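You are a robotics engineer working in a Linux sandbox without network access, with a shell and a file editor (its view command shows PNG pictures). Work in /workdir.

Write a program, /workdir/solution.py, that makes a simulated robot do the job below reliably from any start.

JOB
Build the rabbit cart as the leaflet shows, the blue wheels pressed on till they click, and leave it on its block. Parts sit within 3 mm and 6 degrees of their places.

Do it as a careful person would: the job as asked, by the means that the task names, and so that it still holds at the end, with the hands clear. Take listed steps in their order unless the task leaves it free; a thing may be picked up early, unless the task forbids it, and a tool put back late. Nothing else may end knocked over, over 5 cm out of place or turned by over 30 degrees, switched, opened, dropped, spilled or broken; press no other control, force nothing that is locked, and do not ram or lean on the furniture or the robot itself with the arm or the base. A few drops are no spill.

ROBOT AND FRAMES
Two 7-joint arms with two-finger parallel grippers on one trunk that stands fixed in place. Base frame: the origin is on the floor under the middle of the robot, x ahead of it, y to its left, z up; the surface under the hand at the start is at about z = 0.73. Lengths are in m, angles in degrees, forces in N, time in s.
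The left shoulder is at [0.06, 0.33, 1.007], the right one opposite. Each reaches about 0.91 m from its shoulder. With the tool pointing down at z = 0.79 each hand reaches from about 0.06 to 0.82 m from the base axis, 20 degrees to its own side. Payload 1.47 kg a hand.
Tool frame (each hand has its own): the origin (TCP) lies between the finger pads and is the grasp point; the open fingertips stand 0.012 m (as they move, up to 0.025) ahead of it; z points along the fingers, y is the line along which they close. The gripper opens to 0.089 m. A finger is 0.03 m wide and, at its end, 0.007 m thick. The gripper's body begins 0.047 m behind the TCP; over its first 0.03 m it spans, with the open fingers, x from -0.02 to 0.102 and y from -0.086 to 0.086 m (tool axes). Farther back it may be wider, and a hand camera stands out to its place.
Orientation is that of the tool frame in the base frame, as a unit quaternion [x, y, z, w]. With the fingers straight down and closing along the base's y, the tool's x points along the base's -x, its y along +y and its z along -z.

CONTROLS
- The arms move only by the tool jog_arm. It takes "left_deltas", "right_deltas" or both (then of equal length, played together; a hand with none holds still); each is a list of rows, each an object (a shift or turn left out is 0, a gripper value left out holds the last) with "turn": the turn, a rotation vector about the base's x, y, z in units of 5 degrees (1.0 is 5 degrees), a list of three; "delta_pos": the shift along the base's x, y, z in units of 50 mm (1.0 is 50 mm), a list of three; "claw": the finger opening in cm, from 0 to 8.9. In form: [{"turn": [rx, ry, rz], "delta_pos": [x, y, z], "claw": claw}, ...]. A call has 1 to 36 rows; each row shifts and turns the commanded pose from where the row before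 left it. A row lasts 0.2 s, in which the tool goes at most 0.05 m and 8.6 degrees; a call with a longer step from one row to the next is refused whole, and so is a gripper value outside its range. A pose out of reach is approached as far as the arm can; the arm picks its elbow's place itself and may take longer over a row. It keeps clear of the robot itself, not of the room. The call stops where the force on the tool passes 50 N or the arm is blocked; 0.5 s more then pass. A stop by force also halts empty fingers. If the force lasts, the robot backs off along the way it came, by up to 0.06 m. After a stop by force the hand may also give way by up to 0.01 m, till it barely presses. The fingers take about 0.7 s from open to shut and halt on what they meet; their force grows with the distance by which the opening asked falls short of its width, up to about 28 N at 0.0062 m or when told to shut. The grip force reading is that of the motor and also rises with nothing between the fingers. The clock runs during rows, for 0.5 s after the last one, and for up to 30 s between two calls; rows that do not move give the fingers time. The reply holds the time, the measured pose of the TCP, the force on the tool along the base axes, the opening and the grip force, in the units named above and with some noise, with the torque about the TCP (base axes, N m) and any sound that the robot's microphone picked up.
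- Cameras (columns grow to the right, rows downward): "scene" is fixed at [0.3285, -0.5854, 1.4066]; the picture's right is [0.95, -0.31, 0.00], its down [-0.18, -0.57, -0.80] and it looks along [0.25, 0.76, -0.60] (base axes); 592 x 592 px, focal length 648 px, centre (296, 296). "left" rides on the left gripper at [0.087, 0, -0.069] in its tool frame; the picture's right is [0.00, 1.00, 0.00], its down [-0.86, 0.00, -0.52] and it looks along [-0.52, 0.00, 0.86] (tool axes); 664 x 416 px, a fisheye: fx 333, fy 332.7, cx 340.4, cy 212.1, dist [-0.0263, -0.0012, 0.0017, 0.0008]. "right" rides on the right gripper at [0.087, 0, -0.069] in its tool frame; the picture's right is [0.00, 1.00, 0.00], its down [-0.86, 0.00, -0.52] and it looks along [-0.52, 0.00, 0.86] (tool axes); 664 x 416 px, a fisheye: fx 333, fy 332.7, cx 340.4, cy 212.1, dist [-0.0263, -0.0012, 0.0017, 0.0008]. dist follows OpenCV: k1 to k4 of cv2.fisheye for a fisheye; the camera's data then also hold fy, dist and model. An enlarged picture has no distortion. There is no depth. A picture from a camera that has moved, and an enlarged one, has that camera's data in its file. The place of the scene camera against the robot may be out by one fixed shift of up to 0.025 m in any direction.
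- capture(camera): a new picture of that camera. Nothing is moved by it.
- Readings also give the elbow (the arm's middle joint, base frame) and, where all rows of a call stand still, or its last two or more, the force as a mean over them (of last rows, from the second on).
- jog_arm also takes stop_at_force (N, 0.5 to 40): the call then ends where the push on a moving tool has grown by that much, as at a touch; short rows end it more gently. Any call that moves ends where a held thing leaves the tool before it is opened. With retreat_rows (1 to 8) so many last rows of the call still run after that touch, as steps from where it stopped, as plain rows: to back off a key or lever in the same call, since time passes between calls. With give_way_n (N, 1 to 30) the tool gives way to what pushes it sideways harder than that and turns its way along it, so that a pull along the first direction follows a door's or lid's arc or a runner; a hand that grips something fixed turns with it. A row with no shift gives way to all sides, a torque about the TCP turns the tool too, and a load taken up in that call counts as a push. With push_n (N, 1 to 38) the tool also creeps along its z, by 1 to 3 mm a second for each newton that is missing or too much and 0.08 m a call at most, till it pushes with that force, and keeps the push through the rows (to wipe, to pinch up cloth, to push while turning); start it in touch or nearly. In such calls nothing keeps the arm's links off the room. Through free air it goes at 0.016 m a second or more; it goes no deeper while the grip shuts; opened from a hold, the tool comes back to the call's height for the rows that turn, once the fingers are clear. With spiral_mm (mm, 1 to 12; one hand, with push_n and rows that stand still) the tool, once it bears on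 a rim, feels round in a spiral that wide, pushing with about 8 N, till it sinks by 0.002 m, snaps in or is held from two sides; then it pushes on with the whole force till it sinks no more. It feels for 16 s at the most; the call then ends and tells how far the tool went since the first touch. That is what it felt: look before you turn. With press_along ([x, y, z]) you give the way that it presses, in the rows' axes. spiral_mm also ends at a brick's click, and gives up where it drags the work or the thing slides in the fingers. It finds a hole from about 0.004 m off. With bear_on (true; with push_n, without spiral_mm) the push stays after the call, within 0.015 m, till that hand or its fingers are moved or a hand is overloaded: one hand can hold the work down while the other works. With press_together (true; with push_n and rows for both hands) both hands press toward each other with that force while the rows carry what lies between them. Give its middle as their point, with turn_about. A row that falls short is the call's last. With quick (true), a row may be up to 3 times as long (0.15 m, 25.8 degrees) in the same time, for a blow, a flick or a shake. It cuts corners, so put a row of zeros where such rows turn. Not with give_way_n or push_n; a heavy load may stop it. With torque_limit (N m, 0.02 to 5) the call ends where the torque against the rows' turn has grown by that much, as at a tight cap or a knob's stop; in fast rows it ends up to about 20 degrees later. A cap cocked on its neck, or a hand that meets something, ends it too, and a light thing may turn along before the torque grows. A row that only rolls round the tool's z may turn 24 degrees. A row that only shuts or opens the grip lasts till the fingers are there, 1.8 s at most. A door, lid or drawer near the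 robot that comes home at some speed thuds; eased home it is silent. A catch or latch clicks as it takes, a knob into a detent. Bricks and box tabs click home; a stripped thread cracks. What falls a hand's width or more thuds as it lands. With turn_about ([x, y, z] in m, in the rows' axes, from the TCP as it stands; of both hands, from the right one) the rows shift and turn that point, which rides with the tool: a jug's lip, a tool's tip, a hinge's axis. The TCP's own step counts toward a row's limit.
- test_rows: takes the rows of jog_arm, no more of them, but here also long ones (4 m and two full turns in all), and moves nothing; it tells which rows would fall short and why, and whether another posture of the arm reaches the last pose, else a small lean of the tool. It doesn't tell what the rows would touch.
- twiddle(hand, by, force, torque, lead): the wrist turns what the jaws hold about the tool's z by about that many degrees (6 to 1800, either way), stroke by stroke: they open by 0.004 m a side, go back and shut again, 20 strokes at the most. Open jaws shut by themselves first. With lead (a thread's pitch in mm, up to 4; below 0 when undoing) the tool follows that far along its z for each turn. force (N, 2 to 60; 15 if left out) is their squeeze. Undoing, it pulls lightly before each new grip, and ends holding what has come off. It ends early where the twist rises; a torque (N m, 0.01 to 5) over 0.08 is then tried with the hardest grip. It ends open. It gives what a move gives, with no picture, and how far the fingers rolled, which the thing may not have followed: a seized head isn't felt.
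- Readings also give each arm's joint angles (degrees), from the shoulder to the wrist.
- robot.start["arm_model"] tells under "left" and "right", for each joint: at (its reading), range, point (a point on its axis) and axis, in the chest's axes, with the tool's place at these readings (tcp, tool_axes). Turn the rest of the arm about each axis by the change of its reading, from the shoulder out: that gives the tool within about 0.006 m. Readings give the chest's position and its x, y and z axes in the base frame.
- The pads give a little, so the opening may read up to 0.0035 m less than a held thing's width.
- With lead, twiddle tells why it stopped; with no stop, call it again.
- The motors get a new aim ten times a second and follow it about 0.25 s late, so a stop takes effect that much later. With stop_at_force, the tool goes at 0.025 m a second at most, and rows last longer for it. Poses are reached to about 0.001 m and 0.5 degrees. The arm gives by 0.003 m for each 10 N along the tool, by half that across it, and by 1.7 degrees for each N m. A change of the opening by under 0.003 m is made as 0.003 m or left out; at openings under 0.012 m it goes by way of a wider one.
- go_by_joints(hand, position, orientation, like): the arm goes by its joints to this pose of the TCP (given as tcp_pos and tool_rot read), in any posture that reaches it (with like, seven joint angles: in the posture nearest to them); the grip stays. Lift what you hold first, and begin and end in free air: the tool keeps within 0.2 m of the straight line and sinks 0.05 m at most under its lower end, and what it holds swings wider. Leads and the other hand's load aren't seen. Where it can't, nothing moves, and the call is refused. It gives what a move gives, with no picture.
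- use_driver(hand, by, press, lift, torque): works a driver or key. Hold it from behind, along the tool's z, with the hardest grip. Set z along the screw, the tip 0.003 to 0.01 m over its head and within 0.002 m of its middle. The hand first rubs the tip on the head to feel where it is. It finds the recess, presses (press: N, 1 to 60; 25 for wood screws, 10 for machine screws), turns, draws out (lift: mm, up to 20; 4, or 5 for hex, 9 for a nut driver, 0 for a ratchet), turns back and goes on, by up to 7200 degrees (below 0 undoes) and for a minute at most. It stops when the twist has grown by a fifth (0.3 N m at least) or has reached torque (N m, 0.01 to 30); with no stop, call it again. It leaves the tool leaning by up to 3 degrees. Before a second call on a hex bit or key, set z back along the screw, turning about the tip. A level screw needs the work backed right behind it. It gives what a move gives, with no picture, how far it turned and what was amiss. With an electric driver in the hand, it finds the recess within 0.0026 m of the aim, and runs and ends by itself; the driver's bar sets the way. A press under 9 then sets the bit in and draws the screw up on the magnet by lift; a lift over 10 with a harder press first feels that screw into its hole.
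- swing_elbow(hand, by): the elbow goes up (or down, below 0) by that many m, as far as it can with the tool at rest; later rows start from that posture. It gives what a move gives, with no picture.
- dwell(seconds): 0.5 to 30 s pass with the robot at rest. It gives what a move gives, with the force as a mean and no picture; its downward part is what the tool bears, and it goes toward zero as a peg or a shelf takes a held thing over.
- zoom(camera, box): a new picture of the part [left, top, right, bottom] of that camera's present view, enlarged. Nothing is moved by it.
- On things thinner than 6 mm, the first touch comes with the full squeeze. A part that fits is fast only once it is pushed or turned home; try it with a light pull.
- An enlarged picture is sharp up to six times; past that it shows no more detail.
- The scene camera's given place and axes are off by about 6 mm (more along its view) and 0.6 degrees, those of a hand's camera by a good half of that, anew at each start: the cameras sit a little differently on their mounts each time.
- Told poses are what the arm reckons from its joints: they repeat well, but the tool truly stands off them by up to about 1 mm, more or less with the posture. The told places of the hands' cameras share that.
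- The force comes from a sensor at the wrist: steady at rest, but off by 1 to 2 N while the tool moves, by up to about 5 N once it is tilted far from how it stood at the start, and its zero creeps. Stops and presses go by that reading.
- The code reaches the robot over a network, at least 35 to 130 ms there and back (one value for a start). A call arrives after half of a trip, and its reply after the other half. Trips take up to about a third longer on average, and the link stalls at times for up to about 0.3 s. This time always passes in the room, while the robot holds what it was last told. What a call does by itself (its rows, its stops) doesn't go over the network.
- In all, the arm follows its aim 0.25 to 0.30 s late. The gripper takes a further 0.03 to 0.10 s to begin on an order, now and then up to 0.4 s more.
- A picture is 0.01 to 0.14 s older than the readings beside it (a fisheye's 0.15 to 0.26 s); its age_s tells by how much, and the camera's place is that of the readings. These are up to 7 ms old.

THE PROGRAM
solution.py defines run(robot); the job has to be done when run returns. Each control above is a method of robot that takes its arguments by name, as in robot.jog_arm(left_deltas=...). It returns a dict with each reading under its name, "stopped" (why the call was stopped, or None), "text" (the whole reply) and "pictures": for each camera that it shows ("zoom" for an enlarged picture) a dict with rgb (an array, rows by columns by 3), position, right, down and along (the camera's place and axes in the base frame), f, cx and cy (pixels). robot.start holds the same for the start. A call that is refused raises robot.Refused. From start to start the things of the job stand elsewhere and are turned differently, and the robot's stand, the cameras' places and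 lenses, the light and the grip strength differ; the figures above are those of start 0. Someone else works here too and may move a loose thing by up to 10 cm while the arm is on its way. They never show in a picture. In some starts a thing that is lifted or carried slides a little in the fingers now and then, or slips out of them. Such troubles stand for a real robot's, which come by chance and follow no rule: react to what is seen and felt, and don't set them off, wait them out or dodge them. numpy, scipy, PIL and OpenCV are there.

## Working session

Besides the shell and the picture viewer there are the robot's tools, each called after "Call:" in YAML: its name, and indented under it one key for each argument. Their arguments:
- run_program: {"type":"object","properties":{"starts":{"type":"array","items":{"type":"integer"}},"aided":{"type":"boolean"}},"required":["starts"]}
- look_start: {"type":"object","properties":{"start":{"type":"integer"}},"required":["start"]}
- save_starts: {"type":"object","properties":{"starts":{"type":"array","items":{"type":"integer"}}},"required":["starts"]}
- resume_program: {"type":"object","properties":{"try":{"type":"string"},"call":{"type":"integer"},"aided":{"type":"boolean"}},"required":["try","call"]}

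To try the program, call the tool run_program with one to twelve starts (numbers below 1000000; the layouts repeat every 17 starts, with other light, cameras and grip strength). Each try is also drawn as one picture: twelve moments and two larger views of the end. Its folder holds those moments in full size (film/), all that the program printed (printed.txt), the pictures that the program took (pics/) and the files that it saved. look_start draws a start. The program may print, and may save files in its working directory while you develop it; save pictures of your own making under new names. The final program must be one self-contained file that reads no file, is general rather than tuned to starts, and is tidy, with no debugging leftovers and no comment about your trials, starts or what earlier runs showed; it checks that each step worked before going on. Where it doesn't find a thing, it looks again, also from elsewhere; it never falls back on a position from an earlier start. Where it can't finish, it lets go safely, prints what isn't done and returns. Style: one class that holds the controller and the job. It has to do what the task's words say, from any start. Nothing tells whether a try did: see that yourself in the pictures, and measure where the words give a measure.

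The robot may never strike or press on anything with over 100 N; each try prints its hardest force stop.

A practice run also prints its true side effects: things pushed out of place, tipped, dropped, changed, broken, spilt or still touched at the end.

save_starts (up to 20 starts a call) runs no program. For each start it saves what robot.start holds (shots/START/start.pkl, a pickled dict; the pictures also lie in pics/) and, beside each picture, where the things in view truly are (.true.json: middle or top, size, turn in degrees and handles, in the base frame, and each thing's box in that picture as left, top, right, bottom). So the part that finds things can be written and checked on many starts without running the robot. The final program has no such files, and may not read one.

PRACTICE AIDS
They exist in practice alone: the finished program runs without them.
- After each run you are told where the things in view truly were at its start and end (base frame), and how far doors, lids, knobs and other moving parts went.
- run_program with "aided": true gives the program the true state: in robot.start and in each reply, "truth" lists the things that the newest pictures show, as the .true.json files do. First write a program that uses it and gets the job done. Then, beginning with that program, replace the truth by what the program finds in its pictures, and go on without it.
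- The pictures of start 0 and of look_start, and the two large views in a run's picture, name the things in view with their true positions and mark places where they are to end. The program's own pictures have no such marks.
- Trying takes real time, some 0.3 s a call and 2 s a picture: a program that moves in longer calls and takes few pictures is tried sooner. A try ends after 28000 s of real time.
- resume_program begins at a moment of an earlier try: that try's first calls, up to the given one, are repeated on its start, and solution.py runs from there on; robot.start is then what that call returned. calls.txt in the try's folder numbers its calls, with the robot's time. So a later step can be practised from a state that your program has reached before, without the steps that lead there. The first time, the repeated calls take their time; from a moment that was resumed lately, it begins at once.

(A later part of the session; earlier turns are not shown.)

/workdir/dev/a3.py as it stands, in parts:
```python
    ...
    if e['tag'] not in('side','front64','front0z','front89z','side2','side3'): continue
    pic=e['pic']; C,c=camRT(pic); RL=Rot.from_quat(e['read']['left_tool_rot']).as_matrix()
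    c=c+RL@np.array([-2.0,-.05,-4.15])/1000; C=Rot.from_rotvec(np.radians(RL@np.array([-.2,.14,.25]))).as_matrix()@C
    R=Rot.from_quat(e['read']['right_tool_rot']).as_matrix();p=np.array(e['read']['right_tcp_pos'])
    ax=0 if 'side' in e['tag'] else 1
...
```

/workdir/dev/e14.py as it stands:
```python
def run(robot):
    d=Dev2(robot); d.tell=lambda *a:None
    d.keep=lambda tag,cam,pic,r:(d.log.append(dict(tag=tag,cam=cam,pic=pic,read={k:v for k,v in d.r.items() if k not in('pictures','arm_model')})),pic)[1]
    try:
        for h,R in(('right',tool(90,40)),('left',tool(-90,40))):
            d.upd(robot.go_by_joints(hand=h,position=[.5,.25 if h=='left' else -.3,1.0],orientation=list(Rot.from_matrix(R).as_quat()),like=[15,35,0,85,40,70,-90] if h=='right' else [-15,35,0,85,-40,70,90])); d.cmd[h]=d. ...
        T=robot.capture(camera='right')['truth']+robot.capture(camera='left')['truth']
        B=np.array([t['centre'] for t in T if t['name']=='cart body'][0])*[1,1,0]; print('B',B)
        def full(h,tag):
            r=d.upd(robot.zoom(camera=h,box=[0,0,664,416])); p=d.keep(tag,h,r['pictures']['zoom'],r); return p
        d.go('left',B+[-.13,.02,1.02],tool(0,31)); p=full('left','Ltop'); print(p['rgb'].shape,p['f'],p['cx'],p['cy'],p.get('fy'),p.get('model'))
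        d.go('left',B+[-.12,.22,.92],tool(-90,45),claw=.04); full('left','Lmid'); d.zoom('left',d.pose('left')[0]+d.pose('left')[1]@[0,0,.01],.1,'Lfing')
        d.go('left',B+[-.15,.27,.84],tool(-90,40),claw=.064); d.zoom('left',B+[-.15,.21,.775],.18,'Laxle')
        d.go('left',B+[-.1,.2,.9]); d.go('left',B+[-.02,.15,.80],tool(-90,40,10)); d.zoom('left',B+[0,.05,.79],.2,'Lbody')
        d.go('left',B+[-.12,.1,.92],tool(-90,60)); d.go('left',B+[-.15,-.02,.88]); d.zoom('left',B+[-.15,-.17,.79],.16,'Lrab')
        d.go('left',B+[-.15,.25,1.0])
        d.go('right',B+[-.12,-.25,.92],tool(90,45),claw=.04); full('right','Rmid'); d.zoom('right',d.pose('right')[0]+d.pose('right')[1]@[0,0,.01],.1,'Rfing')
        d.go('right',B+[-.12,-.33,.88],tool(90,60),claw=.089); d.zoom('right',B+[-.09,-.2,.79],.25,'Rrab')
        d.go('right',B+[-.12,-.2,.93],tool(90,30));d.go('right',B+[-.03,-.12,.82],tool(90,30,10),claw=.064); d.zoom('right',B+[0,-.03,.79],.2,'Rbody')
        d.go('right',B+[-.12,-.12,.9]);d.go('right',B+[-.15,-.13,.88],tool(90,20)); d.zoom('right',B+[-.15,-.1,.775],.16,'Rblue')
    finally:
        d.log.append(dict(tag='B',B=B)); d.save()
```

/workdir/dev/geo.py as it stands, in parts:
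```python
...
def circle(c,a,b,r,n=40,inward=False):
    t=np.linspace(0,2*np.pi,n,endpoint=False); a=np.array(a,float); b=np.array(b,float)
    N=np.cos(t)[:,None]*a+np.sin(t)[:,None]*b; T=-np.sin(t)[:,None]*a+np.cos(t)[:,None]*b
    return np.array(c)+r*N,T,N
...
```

View /workdir/pics/m1.png

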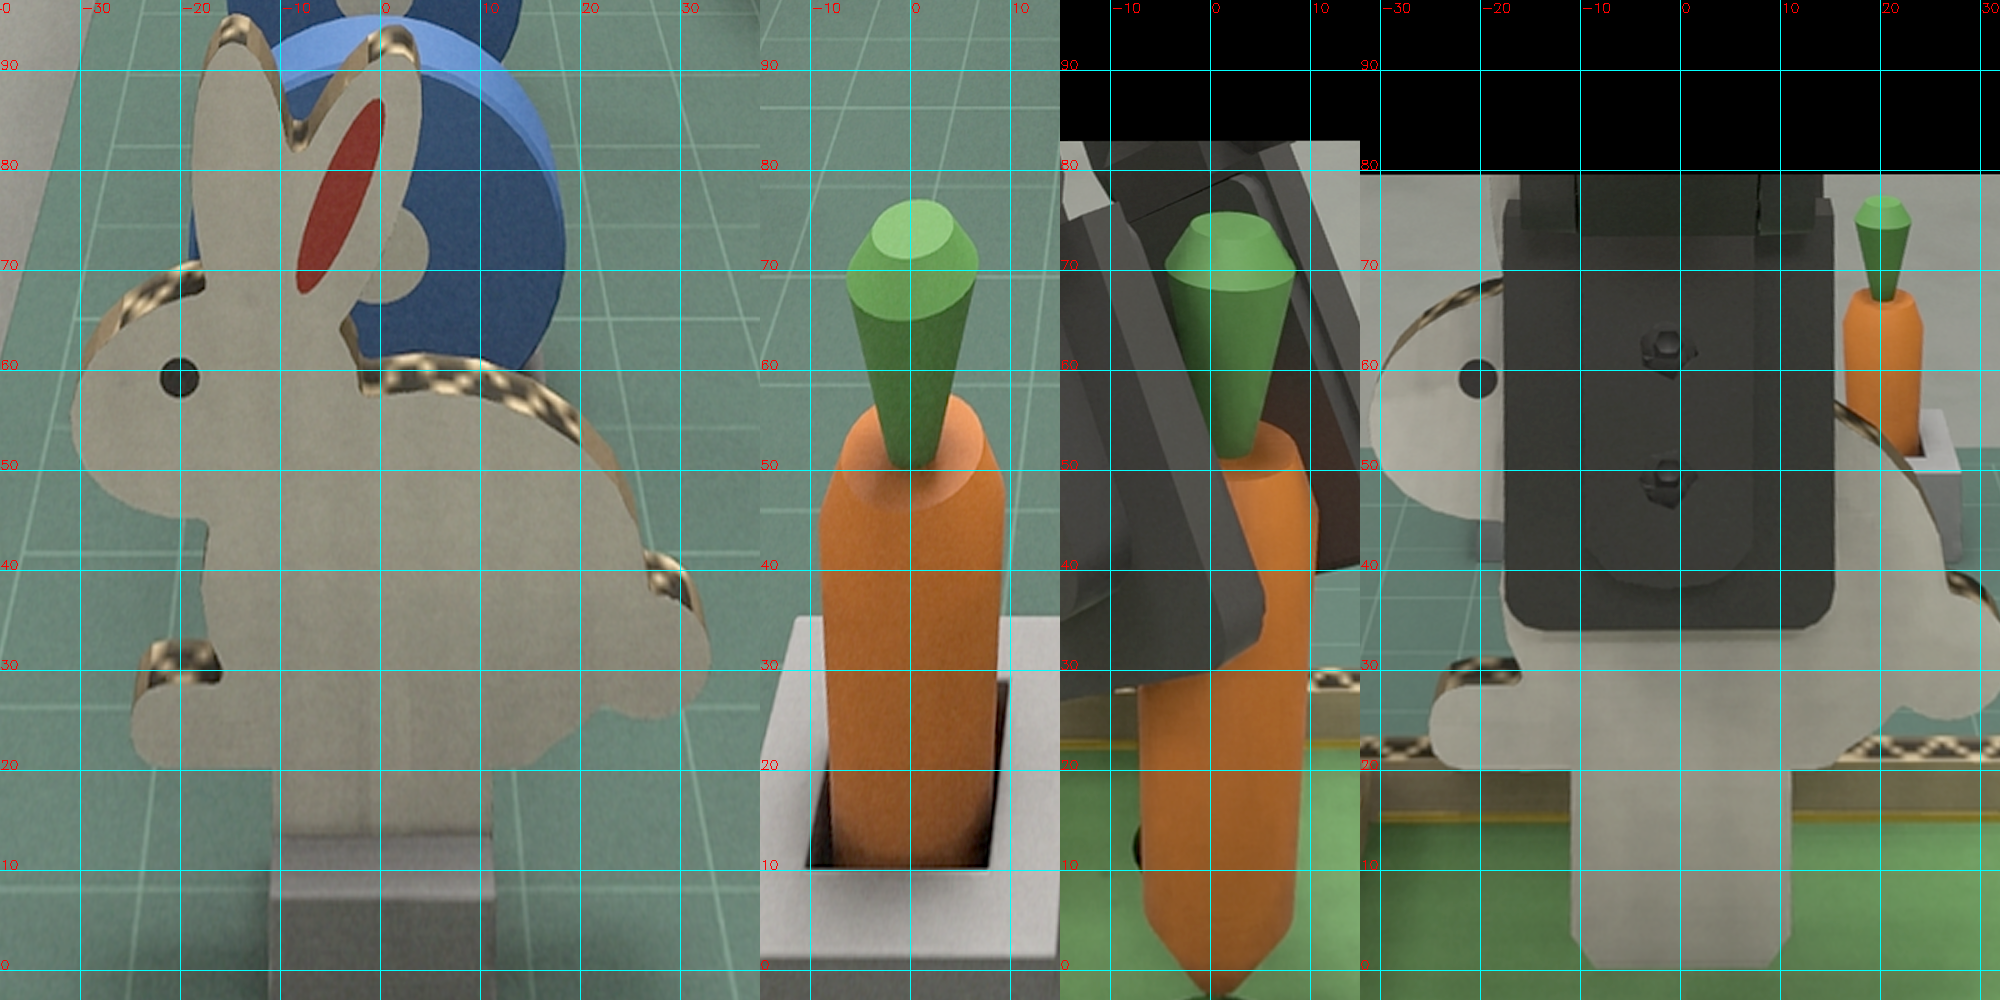

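```bash
mkdir -p /workdir/src; cd /workdir; cat > src/1_geometry.py <<'EOF'
"""Builds the rabbit cart: two axles, two blue wheels, the rabbit and two carrots.

All poses are 4 x 4 matrices in the board's frame (origin in the middle of the mat, z up).
Things are modelled as coloured convex pieces. A hand's camera is located by the mat's grid, and
a thing by fitting its outline to the colour edges in the pictures.
"""
from types import SimpleNamespace as Record

import cv2
import numpy as np
from scipy.ndimage import gaussian_filter, map_coordinates
from scipy.spatial import ConvexHull
from scipy.spatial.transform import Rotation

MM = 0.001
X, Y, Z = np.eye(3)
HANDS = ("left", "right")


# ---------------------------------------------------------------- poses

def turn(axis, degrees):
    return Rotation.from_rotvec(np.radians(degrees) * np.asarray(axis, float)).as_matrix()


def frame(rotation=np.eye(3), origin=(0, 0, 0)):
    pose = np.eye(4)
    pose[:3, :3], pose[:3, 3] = rotation, origin
    return pose


def shifted(pose, by):
    return frame(pose[:3, :3], pose[:3, 3] + by)


def turned(pose, rotation, about):
    return frame(rotation @ pose[:3, :3], about + rotation @ (pose[:3, 3] - about))


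def inverse(pose):
    return frame(pose[:3, :3].T, -pose[:3, :3].T @ pose[:3, 3])


def mapped(pose, points):
    return np.asarray(points) @ pose[:3, :3].T + pose[:3, 3]


def unit(vectors):
    return vectors / (np.linalg.norm(vectors, axis=-1, keepdims=True) + 1e-12)


def turn_between(start, end):
    """The rotation vector, in degrees, that takes one pose's axes to the other's."""
    return np.degrees(Rotation.from_matrix(end[:3, :3] @ start[:3, :3].T).as_rotvec())


def angle_between(a, b):
    return np.degrees(np.arctan2(np.linalg.norm(np.cross(a, b)), np.dot(a, b)))


def swing(a, b):
    """The smallest rotation that takes direction a to direction b."""
    return turn(unit(np.cross(a, b)), angle_between(a, b))


def tool_axes(heading, lean):
    """Fingers down with the camera toward `heading`, then leaning so that the camera comes on top."""
    return turn(Z, heading) @ turn(X, 180) @ turn(Y, lean)


# ---------------------------------------------------------------- shapes (sizes in mm)

def piece(colour, corners):
    corners = np.array(corners, float) * MM
    hull = ConvexHull(corners)
    centre = (corners.min(0) + corners.max(0)) / 2
    return Record(colour=colour, corners=corners[hull.vertices], centre=centre,
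                  radius=np.linalg.norm(corners - centre, axis=1).max(),
                  planes=np.unique(hull.equations.round(7), axis=0),
                  triangles=corners[hull.simplices], normals=hull.equations[:, :3])


def box(colour, xs, ys, zs):
    return piece(colour, [(x, y, z) for x in xs for y in ys for z in zs])


def oval(u, v, long, short=None, lean=0):
    t = np.linspace(0, 2 * np.pi, 32, endpoint=False)
    rim = np.c_[long * np.cos(t), (short or long) * np.sin(t)]
    return rim @ turn(Z, lean)[:2, :2].T + (u, v)


def lathe(colour, profile, x=0, y=0):
    """A round piece along z, from (z, radius) pairs."""
    return piece(colour, [(u, v, z) for z, radius in profile for u, v in oval(x, y, radius)])


def plate(colour, outline, ys):
    """An (x, z) outline drawn out along y."""
    return piece(colour, [(x, y, z) for x, z in outline for y in ys])


def depth_inside(part, points):
    """How far each point lies inside a piece; below 0 outside it."""
    return -(points @ part.planes[:, :3].T + part.planes[:, 3]).max(-1)


def shape(pieces, spacing=2.5, **facts):
    """A thing's pieces, with points spread evenly over its outer skin."""
    random = np.random.default_rng(0)
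    points, normals, colours = [], [], []
    for part in pieces:
        a, b, c = part.triangles.transpose(1, 0, 2)
        ends = np.cumsum(np.linalg.norm(np.cross(b - a, c - a), axis=1) / 2 / (spacing * MM) ** 2)
        index = np.searchsorted(ends, np.arange(0.5, ends[-1]))
        skin = np.einsum("nk,nkd->nd", random.dirichlet([1, 1, 1], len(index)), part.triangles[index])
        bare = np.ones(len(index), bool)
        for other in pieces:
            bare &= depth_inside(other, skin + 0.06 * MM * part.normals[index]) < 0
        points.append(skin[bare])
        normals.append(part.normals[index][bare])
        colours += [part.colour] * bare.sum()
    corners = np.vstack([part.corners for part in pieces])
    return Record(pieces=pieces, skin=np.vstack(points), normals=np.vstack(normals),
                  colours=np.array(colours), corners=corners[ConvexHull(corners).vertices],
                  centre=(corners.min(0) + corners.max(0)) / 2, **facts)


def wheel_pieces(colour):
    """A wheel about z, its cap toward -z."""
    return [lathe(colour, [(-6, 24.7), (-5.2, 25.5), (5.2, 25.5), (6, 24.7)]),
            lathe("grey", [(-6.1, 7), (-5, 7)])]


def rabbit_pieces():
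    """The rabbit in the x-z plane, its nose toward -x and the foot of its tab at the origin."""
    outlines = [[(-8.4, 0), (8.4, 0), (11, 3.3), (11, 22), (-11, 22), (-11, 3.3)],
                np.vstack([oval(-20.7, 24.3, 4.3), oval(12, 24.3, 4.3)]),
                np.maximum(oval(4.2, 38.5, 22.2, 19.5), (-50, 20)), oval(26.7, 31.5, 6.4),
                oval(-16.5, 56.8, 14.5, 11.5, 10), oval(-14, 77, 16, 4.8, 93), oval(-3.7, 76, 16.5, 5.7, 68)]
    layers = [("grey", (-2.5, -2.4)), ("card", (-2.4, 2.4)), ("grey", (2.4, 2.5))]
    return ([plate(colour, outline, ys) for outline in outlines for colour, ys in layers]
            + [plate("red", oval(-4, 77.4, 10.5, 2.5, 68), (side * 2.4, side * 2.6)) for side in (-1, 1)])


def body_pieces():
    """The body above the middle of its block, its slot toward -x; z counts from the mat."""
    wall = [(side * x, z) for side in (-1, 1) for x, z in [(61.7, 20), (72, 46), (72, 77)]]
    pieces = [plate("card", [(x, min(max(z, 34), 69.9)) for x, z in wall], (-33, 33)),
              box("green", (-67, 67), (-32.5, 32.5), (69, 70)),
              box("grey", (-41.15, -18.85), (-2.7, 2.7), (69, 70.05))]
    for side in (-1, 1):
        pieces += [plate("card", wall, (side * 32.5, side * 37.5)),
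                   box("card", (side * 67, side * 72), (-33, 33), (60, 77)),
                   box("yellow", (-66, 66), (side * 37, side * 37.6), (65, 71.15)),
                   lathe("grey", [(69, 8.4), (70.05, 8.4)], 38, side * 15)]
        pieces += [plate("grey", oval(x, 31.3, 4.4), (side * 37, side * 37.55)) for x in (-45, 45)]
    return pieces


def finger_reach(width):
    """How far the fingertips stand ahead of the TCP at an opening, both in mm."""
    return np.sqrt(55 ** 2 - (width / 2 - 9) ** 2) - 29.9


def finger_pieces(width):
    tip, half = finger_reach(width), width / 2
    outline = [(side * x, tip - back) for side in (-1, 1) for x, back in [(12, 0), (14.8, 1.2), (16, 4), (16, 41)]]
    return [plate("grey", outline, (side * (half + 1.8), side * (half + 6.3))) for side in (-1, 1)]


def hand_pieces(width):
    """The gripper with its camera and wrist, in the tool's frame."""
    tip, half = finger_reach(width), width / 2
    pieces = finger_pieces(width)
    for side in (-1, 1):
        links = [(half + 2, tip - 40), (half + 17, tip - 42), (half + 50, tip - 62),
                 (half + 46, tip - 82), (10, -70)]
        pieces += [box("grey", (-14, 14), (side * half, side * (half + 2)), (tip - 38, tip - 1.5)),
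                   box("grey", (-9, 9), (side * (half + 6), side * (half + 13)), (tip - 45, tip - 9)),
                   piece("grey", [(x, side * y, z) for x in (-14, 14) for y, z in links])]
    palm = [(-19, -46), (27, -46), (-38, -150), (38, -150)]
    return pieces + [plate("grey", palm, (-53, 53)),
                     box("grey", (-57, -25), (-22, 22), (-118, -81)),
                     plate("grey", [(70, -76), (97, -59), (113, -86), (86, -102)], (-15, 15)),
                     plate("grey", [(30, -130), (30, -116), (88, -98), (80, -86)], (-7, 7)),
                     lathe("grey", [(-150, 53), (-180, 53), (-240, 115), (-290, 115)])]


WHEEL_HOLDER = [box("grey", (-21, 21), (-12, 12), (0, 8))]
SHAPES = {
    "board": shape([box("mat", (-160, 160), (-280, 280), (-0.5, 0)),
                    box("card", (-160, 160), (-280, 280), (-20, -0.5))], 16, mark="mat"),
    "body": shape(body_pieces(), 3.5, mark="green", holder=[box("card", (-28, 28), (-31.5, 31.5), (0, 34))]),
    "axle": shape(wheel_pieces("red") + [lathe("card", [(5, 3.5), (91, 3.5), (94, 2.25)])], mark="red",
                  holder=WHEEL_HOLDER + [box("grey", (-10, 10), (-70, -63), (0, 29))]),
    "wheel": shape(wheel_pieces("blue") + [lathe("grey", [(5, 3.5), (6.05, 3.5)])], mark="blue",
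                   holder=WHEEL_HOLDER),
    "rabbit": shape(rabbit_pieces(), mark="red", holder=[box("grey", (-11, 11), (-9, 9), (0, 14))]),
    "carrot": shape([lathe("orange", [(0, 1), (8, 7.5), (47, 9), (52, 6.8)]),
                     lathe("green", [(52, 2.6), (70, 6.5), (74, 4)])], 2, mark="orange",
                    holder=[box("grey", (-14.5, 14.5), (-14.5, 14.5), (0, 20))]),
}


def thing(kind, pose):
    return Record(kind=kind, pieces=SHAPES[kind].pieces, pose=pose)
EOF
cat > src/2_vision.py <<'EOF'


# ---------------------------------------------------------------- pictures

TINTS = {"mat": (-0.33, -0.13), "green": (-0.45, -0.62), "red": (1.1, 0.0), "orange": (0.62, -0.9),
         "blue": (-0.55, 0.52), "card": (0.18, -0.42), "yellow": (0.2, -1.35), "grey": (0.0, -0.05)}


def make_view(picture, camera, cast):
    """A picture with a likeness map for each colour; the mat's own tint tells the colour cast."""
    rgb = cv2.GaussianBlur(picture["rgb"].astype(np.float32), (0, 0), 0.8)
    light = np.log(rgb + 8)
    tint = np.dstack([light[..., 0] - light[..., 1], light[..., 2] - light[..., 1]])
    sparse = tint[::4, ::4].reshape(-1, 2) - TINTS["mat"]
    for radius in (0.16, 0.12, 0.08):
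        near = np.linalg.norm(sparse - cast, axis=1) < radius
        if near.mean() > 0.02:
            cast = np.median(sparse[near], axis=0)
    tint = (tint - np.float32(cast)) * np.clip((rgb.max(2, keepdims=True) - 12) / 24, 0, 1)
    nearness = {name: (0.004 + ((tint - np.float32(value)) ** 2).sum(2)) ** -3 for name, value in TINTS.items()}
    total = sum(nearness.values())
    return Record(rgb=rgb, likeness={name: value / total for name, value in nearness.items()}, cast=cast,
                  camera=camera, f=picture["f"], middle=np.array([picture["cx"], picture["cy"]]) - 0.5,
                  size=np.array(rgb.shape[1::-1]), hands=[])


def camera_of(picture):
    u, _, v = np.linalg.svd(np.column_stack([picture["right"], picture["down"], picture["along"]]))
    return frame(u @ v, picture["position"])


def project(view, points):
    """Pixels and depths of points."""
    local = mapped(inverse(view.camera), points)
    depth = np.maximum(local[..., 2], 1e-4)
    return view.middle + view.f * local[..., :2] / depth[..., None], depth


def rays(view, pixels):
    flat = (np.asarray(pixels) - view.middle) / view.f
    return unit(np.concatenate([flat, np.ones_like(flat[..., :1])], -1)) @ view.camera[:3, :3].T


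def in_picture(view, pixels, margin=0):
    return ((pixels >= margin) & (pixels <= view.size - 1 - margin)).all(-1)


def sample(image, pixels):
    return map_coordinates(image, [pixels[..., 1], pixels[..., 0]], order=1, mode="nearest")


def first_hits(view, pixels, things):
    """Distance, colour and index of the thing that each pixel shows first."""
    directions = rays(view, pixels)
    distance = np.full(len(pixels), np.inf)
    colour, owner = np.full(len(pixels), "grey", "U6"), np.full(len(pixels), -1)
    for number, item in enumerate(things):
        eye = mapped(inverse(item.pose), view.camera[:3, 3])
        local = directions @ item.pose[:3, :3]
        for part in item.pieces:
            to_centre = part.centre - eye
            near = np.flatnonzero(to_centre @ to_centre - (local @ to_centre) ** 2 < part.radius ** 2)
            slope = local[near] @ part.planes[:, :3].T + 1e-12
            crossing = -(part.planes[:, :3] @ eye + part.planes[:, 3]) / slope
            enter = np.where(slope < 0, crossing, -np.inf).max(1)
            leave = np.where(slope > 0, crossing, np.inf).min(1)
            hit = (enter > 0.02) & (enter < leave) & (enter < distance[near])
            distance[near[hit]], colour[near[hit]], owner[near[hit]] = enter[hit], part.colour, number
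    return distance, colour, owner


def outline(view, item, others):
    """Points of a thing's outline that show as colour edges, with the colours on both sides."""
    points, outward, inner = [np.zeros((0, 3))], [np.zeros((0, 2))], []
    for part in item.pieces:
        corners = mapped(item.pose, part.corners)
        pixels, depth = project(view, corners)
        if depth.min() < 0.01:
            continue
        order = cv2.convexHull(np.float32(pixels), returnPoints=False)[:, 0]
        after = np.roll(order, -1)
        sides = pixels[after] - pixels[order]
        lengths = np.linalg.norm(sides, axis=1)
        ends = np.cumsum(lengths)
        along = np.arange(2, ends[-1], max(4, view.f * MM / depth.mean()))
        k = np.searchsorted(ends, along)
        share = (1 - (ends[k] - along) / lengths[k])[:, None]
        points.append(corners[order[k]] * (1 - share) + corners[after[k]] * share)
        outward.append(unit(sides[k, ::-1] * (1, -1)))
        inner += [part.colour] * len(k)
    points, outward, inner = np.vstack(points), np.vstack(outward), np.array(inner, "U6")
    pixels, _ = project(view, points)
    keep = in_picture(view, pixels, 6)
    points, outward, inner, pixels = points[keep], outward[keep], inner[keep], pixels[keep]
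    things = [item] + others + view.hands
    _, shown, owner = first_hits(view, pixels - 2.5 * outward, things)
    beyond, outer, _ = first_hits(view, pixels + 2.5 * outward, things)
    _, _, rim_owner = first_hits(view, pixels - 0.2 * outward, things)
    distance = np.linalg.norm(points - view.camera[:3, 3], axis=1)
    keep = (shown == inner) & (owner == 0) & (rim_owner == 0) & (outer != inner) & (beyond > distance - 4 * MM)
    return points[keep], outward[keep], inner[keep], outer[keep]


def peak(values, index):
    """Where between its neighbours each row's greatest value lies."""
    row = np.arange(len(values))
    before, top, after = (values[row, np.clip(index + k, 0, values.shape[1] - 1)] for k in (-1, 0, 1))
    return index + np.clip(0.5 * (after - before) / np.maximum(2 * top - before - after, 1e-9), -0.5, 0.5)


def sightings(view, points, pixels, across):
    """For points seen on lines through `pixels`: the planes through the camera that they lie in."""
    normals = unit(np.cross(rays(view, pixels), rays(view, pixels + across[:, ::-1] * (1, -1))))
    pixel = project(view, points)[1] / view.f
    return np.c_[points, normals, normals @ view.camera[:3, 3], 0.4 * pixel + 0.03 * MM]


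def edge_sightings(view, item, others, reach):
    """Looks up to `reach` across a thing's outline for its edges; also counts the places tried."""
    points, outward, inner, outer = outline(view, item, others)
    if not len(points):
        return np.zeros((0, 8)), 0
    pixels, depth = project(view, points)
    span = np.clip(reach * view.f / depth, 2.5, 70)[:, None]
    steps = np.arange(-int(span.max()) - 4, int(span.max()) + 5)
    line = pixels[:, None] + steps[:, None] * outward[:, None]
    contrast = np.zeros(line.shape[:2])
    for name, likeness in view.likeness.items():
        for side, sign in ((inner == name, 0.5), (outer == name, -0.5)):
            contrast[side] += sign * sample(likeness, line[side])
    score = sum(np.roll(contrast, k, 1) - np.roll(contrast, -k, 1) for k in (1, 2, 3)) / 3
    score *= (abs(steps) <= span) * (1 - 0.3 * abs(steps) / span)
    best = score.argmax(1)
    fine = np.arange(-3, 3.1, 0.5)
    line = pixels[:, None] + (steps[best, None] + fine)[..., None] * outward[:, None]
    colours = np.stack([sample(view.rgb[..., k], line) for k in range(3)], -1)
    change = np.einsum("nsk,nk->ns", colours[:, 2:] - colours[:, :-2], unit(colours[:, -1] - colours[:, 0]))
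    offset = steps[best] - 2.5 + 0.5 * peak(change, change[:, 1:-1].argmax(1) + 1)
    found = score.max(1) > 0.28
    return sightings(view, points, pixels + offset[:, None] * outward, outward)[found], len(points)


def grid_sightings(view, reach):
    """Looks up to `reach` across the mat's grid lines for their bright ridges."""
    xs, ys = np.arange(-150, 151, 20), np.arange(-270, 271, 20)
    along_y = [(x, y + k, 0) for x in xs for y in ys[:-1] for k in (5, 10, 15)]
    along_x = [(x + k, y, 0) for x in xs[:-1] for y in ys for k in (5, 10, 15)]
    points = np.array(along_y + along_x) * MM
    directions = np.repeat([Y, X], [len(along_y), len(along_x)], axis=0)
    pixels, depth = project(view, points)
    tangent = unit(project(view, points + 0.1 * MM * directions)[0] - pixels)
    across = tangent[:, ::-1] * (1, -1)
    scale = abs(((project(view, points + MM * np.cross(directions, Z))[0] - pixels) * across).sum(1))
    mat = cv2.erode(cv2.blur(view.likeness["mat"], (7, 7)), np.ones((9, 9), np.uint8))
    keep = in_picture(view, pixels, 8) & (sample(mat, pixels) > 0.6) & (scale > 0.6)
    if keep.sum() < 30:
        return np.zeros((0, 8)), 0
    points, pixels, tangent, across, scale = (a[keep] for a in (points, pixels, tangent, across, scale))
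    grey, blur = np.log(view.rgb.mean(2) + 8), max(0.6, 0.25 * np.median(scale))
    ridges = gaussian_filter(grey, blur) - gaussian_filter(grey, 2 + 2 * blur)
    span = np.maximum(reach / MM * scale, 2)[:, None]
    steps = np.arange(-span.max() - 1, span.max() + 1, 0.5)
    line = pixels[:, None] + steps[:, None] * across[:, None]
    ridge = sum(sample(ridges, line + k * tangent[:, None]) for k in (-3, -1.5, 0, 1.5, 3)) / 5
    best = (ridge * (abs(steps) <= span)).argmax(1)
    offset = steps[0] + 0.5 * peak(ridge, best)
    found = ridge[np.arange(len(best)), best] > 0.008
    return sightings(view, points, pixels + offset[:, None] * across, across)[found], len(points)


def fit_pose(find, pose, centre, reaches, shift, tilt):
    """Moves a pose till the points that find(pose, reach) gives lie in their planes.

    The pose is expected within `shift` (m) at `centre` and `tilt` (degrees) of where it starts.
    Gives the pose, the share of the places tried that agree with it, and their number.
    """
    stiffness = np.diag(1 / np.r_[np.ones(3) * shift, np.ones(3) * np.radians(tilt)] ** 2)
    moved = np.zeros(6)
    for reach in reaches:
        seen, tried = find(pose, reach)
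        if len(seen) < 8:
            return pose, 0.0, tried
        points, normals, offsets, noise = seen[:, :3], seen[:, 3:6], seen[:, 6], seen[:, 7]
        error = (points * normals).sum(1) - offsets
        slopes = np.c_[normals, np.cross(points - centre, normals)]
        step = np.zeros(6)
        for tolerance in reach * 0.6 ** np.arange(1, 7):
            weights = 0.1 / noise ** 2 / (1 + ((error + slopes @ step) / np.maximum(tolerance, noise)) ** 2)
            step = -np.linalg.solve((slopes.T * weights) @ slopes + stiffness,
                                    slopes.T @ (weights * error) + stiffness @ moved)
        pose = shifted(turned(pose, Rotation.from_rotvec(step[3:]).as_matrix(), centre), step[:3])
        centre, moved = centre + step[:3], moved + step
    agree = abs(error + slopes @ step) < 2 * noise + 0.15 * MM
    return pose, agree.sum() / tried, tried


def fit_thing(item, views, others, reach=5 * MM, shift=3 * MM, tilt=4):
    """Fits a thing's outline to the pictures; gives its pose, how well it agrees and on how many points."""
    def find(pose, within):
        seen = [edge_sightings(view, Record(pieces=item.pieces, pose=pose), others, within) for view in views]
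        return np.vstack([rows for rows, _ in seen]), sum(tried for _, tried in seen)

    centre = mapped(item.pose, np.mean([part.centre for part in item.pieces], axis=0))
    reaches = [reach * 0.5 ** k for k in range(5) if reach * 0.5 ** k > MM] + [MM, 0.7 * MM]
    return fit_pose(find, item.pose, centre, reaches, shift, tilt)


def fit_camera(view, find, reaches, shift, tilt):
    """Moves a view's camera till the board is seen where it is; gives how well it agrees."""
    camera = view.camera

    def in_old_frame(pose, reach):
        view.camera = inverse(pose) @ camera
        seen, tried = find(view, reach)
        normals = seen[:, 3:6] @ pose[:3, :3].T
        return np.c_[mapped(pose, seen[:, :3]), normals, normals @ camera[:3, 3], seen[:, 7]], tried

    pose, agreement, tried = fit_pose(in_old_frame, np.eye(4), camera[:3, 3], reaches, shift, tilt)
    view.camera = inverse(pose) @ camera if agreement > 0.5 else camera
    return agreement, tried
EOF
cat > dev/vt.py <<'EOF'
import pickle,time,sys
exec(''.join(open(f'/workdir/src/{n}').read() for n in ('1_geometry.py','2_vision.py')))
np.set_printoptions(precision=2,suppress=True,linewidth=220)
def layout(B0=(.045,0)):
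    b=np.array([*B0,0]); T=[thing('body',frame(origin=b))]
    for k,p,R in [('axle',(-.15,.249,.0255),turn(X,90)),('axle',(-.15,.104,.0255),turn(X,90)),('wheel',(-.15,-.061,.0255),turn(X,-90)),('wheel',(-.15,-.126,.0255),turn(X,-90)),('rabbit',(-.15,-.195,0),np.eye(3)),('carrot',(-.06,-.24,0),np.eye(3)),('carrot',(.015,-.24,0),np.eye(3))]:
        T.append(thing(k,frame(R,b+p)))
    F=[thing('board',np.eye(4))]+[Record(kind='holder',pieces=SHAPES[t.kind].holder,pose=frame(origin=t.pose[:3,3]*[1,1,0])) for t in T]
    return T,F
def load(run,B=None,quiet=True):
    log=pickle.load(open(f'/workdir/runs/{run}/log.pkl','rb'))
    if log[-1]['tag']=='B': B=log.pop()['B']
    W=frame(origin=-np.array([B[0]-.045,B[1],.75])); V={}; E={}
    for e in log:
        h=e['cam']
        if h=='scene' or e['pic'].get('model'): continue
        tools={k:W@frame(Rotation.from_quat(e['read'][k+'_tool_rot']).as_matrix(),e['read'][k+'_tcp_pos']) for k in HANDS}
        told=W@camera_of(e['pic']); T=tools[h]
        v=make_view(e['pic'],T@E.get(h,np.eye(4))@inverse(T)@told,np.zeros(2)); v.raw=e['pic']['rgb']; v.tool=T; v.width=e['read'][h+'_width']; v.hand=h
        v.hands=[Record(pieces=hand_pieces(e['read'][k+'_width']*1000),pose=tools[k]) for k in HANDS]
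        t0=time.time()
        if h not in E and e['pic']['f']<300: fit_camera(v,lambda v,r:edge_sightings(v,thing('board',np.eye(4)),[],r),[.015,.008,.004,.002],.005,.5)
        a=fit_camera(v,grid_sightings,[.004,.002,.001] if h in E or e['pic']['f']<300 else [.009,.004,.002,.001],.002 if h in E else .005,.3)
        if a[0]>.5: E[h]=inverse(T)@v.camera@inverse(told)@T
        D=inverse(T)@v.camera@inverse(told)@T
        if not quiet: print('%-8s'%e['tag'],'cast',v.cast,'agree %.2f %d'%a,'dt',1000*T[:3,:3].T@(v.camera-told)[:3,3],'dr',turn_between(np.eye(4),D),'%.2fs'%(time.time()-t0))
        v.ok=a[0]>.5; V[e['tag']]=v
    return V
PAL={'mat':(0,90,70),'green':(0,255,0),'red':(255,0,0),'orange':(255,140,0),'blue':(0,60,255),'card':(170,130,70),'yellow':(255,255,0),'grey':(128,128,128)}
def classes(v): return sum(m[...,None]*np.array(PAL[k]) for k,m in v.likeness.items()).astype(np.uint8)
def draw(v,items,others,im=None):
    im=np.clip(v.rgb,0,255).astype(np.uint8) if im is None else im
    for it in items:
        o=[x for x in others if x is not it]
        P=outline(v,it,o)[0]; seen,_=edge_sightings(v,it,o,.0007)
        good=seen[abs((seen[:,:3]*seen[:,3:6]).sum(1)-seen[:,6])<2*seen[:,7]+.00015,:3]
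        for Q,c in ((P,(255,255,255)),(good,(255,0,255))):
            for u in project(v,Q)[0]: cv2.circle(im,(int(u[0]*16),int(u[1]*16)),18,c,-1,cv2.LINE_AA,4)
    return im
def mosaic(ims,cols,name='m1',size=None):
    if size: ims=[cv2.resize(i,(size,size),interpolation=cv2.INTER_AREA) for i in ims]
    ims=ims+[np.zeros_like(ims[0])]*(-len(ims)%cols)
    cv2.imwrite(f'/workdir/pics/{name}.png',np.vstack([np.hstack(ims[i:i+cols]) for i in range(0,len(ims),cols)])[...,::-1])
EOF
cat > dev/t1.py <<'EOF'
exec(open('/workdir/dev/vt.py').read())
print({k:(len(s.skin),len(s.pieces)) for k,s in SHAPES.items()})
ims=[]
for s in (0,5,14):
    V=load(f'016_start{s}',quiet=False)
    ims+=[classes(V[t]) for t in('Lmid','Laxle','Lbody','Lrab','Rrab')]
mosaic(ims,5,size=400)
EOF
python3 dev/t1.py
```

```text
{'board': (1537, 2), 'body': (4250, 15), 'axle': (1246, 3), 'wheel': (944, 3), 'rabbit': (1322, 23), 'carrot': (855, 2)}
Ltop     cast [ 0.04 -0.  ] agree 0.00 0 dt [-0.92  0.5  -5.05] dr [-0.25 -0.02  0.18] 0.03s
Lmid     cast [ 0.04 -0.  ] agree 1.00 38 dt [ 0.42 -0.11 -5.06] dr [-0.13  0.14  0.28] 0.10s
Lfing    cast [ 0.04 -0.  ] agree 1.00 524 dt [-1.23 -0.03 -4.25] dr [-0.16  0.15  0.31] 0.09s
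Laxle    cast [ 0.04 -0.  ] agree 1.00 508 dt [-1.15 -0.1  -4.25] dr [-0.12  0.19  0.29] 0.09s
Lbody    cast [ 0.04 -0.  ] agree 1.00 528 dt [-1.52  0.04 -3.81] dr [-0.19  0.15  0.28] 0.09s
Lrab     cast [0.04 0.  ] agree 1.00 262 dt [-1.79 -0.02 -4.19] dr [-0.2   0.15  0.27] 0.09s
Rmid     cast [ 0.06 -0.01] agree 0.00 0 dt [ 4.44 -1.3  -6.62] dr [-0.14 -0.38  0.02] 0.03s
Rfing    cast [ 0.06 -0.01] agree 1.00 504 dt [ 4.25 -1.17 -6.14] dr [-0.2  -0.37  0.06] 0.12s
Rrab     cast [ 0.06 -0.01] agree 0.98 1241 dt [ 5.05 -1.26 -6.1 ] dr [-0.2  -0.63  0.05] 0.10s
Rbody    cast [ 0.06 -0.01] agree 0.99 546 dt [ 4.51 -1.08 -6.06] dr [-0.18 -0.49  0.08] 0.09s
Rblue    cast [ 0.06 -0.01] agree 1.00 376 dt [ 4.26 -1.04 -5.94] dr [-0.17 -0.48  0.17] 0.09s
Ltop     cast [ 0.05 -0.03] agree 0.00 0 dt [ 3.37  2.22 -4.45] dr [-0.28 -0.17 -0.33] 0.03s
Lmid     cast [ 0.05 -0.03] agree 0.72 39 dt [ 3.48  4.58 -4.58] dr [-0.52 -0.3   0.04] 0.10s
Lfing    cast [ 0.05 -0.03] agree 1.00 526 dt [ 3.13  3.26 -3.98] dr [-0.65 -0.37 -0.16] 0.09s
Laxle    cast [ 0.05 -0.03] agree 1.00 488 dt [ 3.19  3.13 -3.67] dr [-0.69 -0.38 -0.21] 0.09s
Lbody    cast [ 0.05 -0.04] agree 1.00 575 dt [ 3.74  3.1  -3.82] dr [-0.75 -0.45 -0.2 ] 0.09s
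Lrab     cast [ 0.05 -0.03] agree 1.00 253 dt [ 3.38  3.12 -4.31] dr [-0.7  -0.49 -0.23] 0.09s
Rmid     cast [ 0.02 -0.01] agree 0.00 0 dt [ 0.47 -3.19 -0.91] dr [ 0.18 -0.31 -0.1 ] 0.03s
Rfing    cast [ 0.02 -0.01] agree 1.00 478 dt [-1.93 -2.66 -1.57] dr [ 0.18 -0.23 -0.06] 0.12s
Rrab     cast [ 0.02 -0.01] agree 0.97 1225 dt [-1.75 -2.49 -1.36] dr [ 0.15 -0.25 -0.07] 0.10s
Rbody    cast [ 0.02 -0.01] agree 0.99 541 dt [-1.56 -2.32 -1.23] dr [ 0.21 -0.27 -0.06] 0.09s
Rblue    cast [ 0.02 -0.01] agree 1.00 361 dt [-1.5  -2.26 -1.3 ] dr [ 0.19 -0.29 -0.07] 0.09s
Ltop     cast [0.04 0.03] agree 0.00 0 dt [ 2.38 -1.47 -4.13] dr [-0.12  0.13  0.15] 0.03s
Lmid     cast [0.04 0.02] agree 0.97 39 dt [ 1.63 -0.53 -5.9 ] dr [-0.07  0.18  0.26] 0.10s
Lfing    cast [0.04 0.02] agree 1.00 548 dt [-0.15 -0.73 -5.08] dr [-0.15  0.19  0.25] 0.09s
Laxle    cast [0.04 0.02] agree 1.00 512 dt [-0.23 -0.58 -4.96] dr [-0.12  0.24  0.22] 0.09s
Lbody    cast [0.04 0.02] agree 1.00 543 dt [-0.15 -0.43 -4.76] dr [-0.15  0.15  0.24] 0.09s
Lrab     cast [0.04 0.02] agree 1.00 264 dt [ 0.03 -0.65 -5.07] dr [-0.11  0.2   0.24] 0.09s
Rmid     cast [-0.02  0.06] agree 0.90 30 dt [ 1.66  2.49 -3.3 ] dr [-0.18 -0.03 -0.1 ] 0.10s
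Rfing    cast [-0.02  0.05] agree 1.00 511 dt [ 1.44  3.21 -2.89] dr [-0.1  -0.07 -0.1 ] 0.09s
Rrab     cast [-0.02  0.05] agree 0.98 1217 dt [ 1.07  3.16 -3.03] dr [-0.11 -0.03 -0.08] 0.10s
Rbody    cast [-0.02  0.05] agree 0.99 534 dt [ 1.12  3.27 -2.83] dr [-0.06 -0.07 -0.09] 0.09s
Rblue    cast [-0.02  0.05] agree 1.00 376 dt [ 0.98  3.17 -2.84] dr [-0.07 -0.1  -0.09] 0.09s
```

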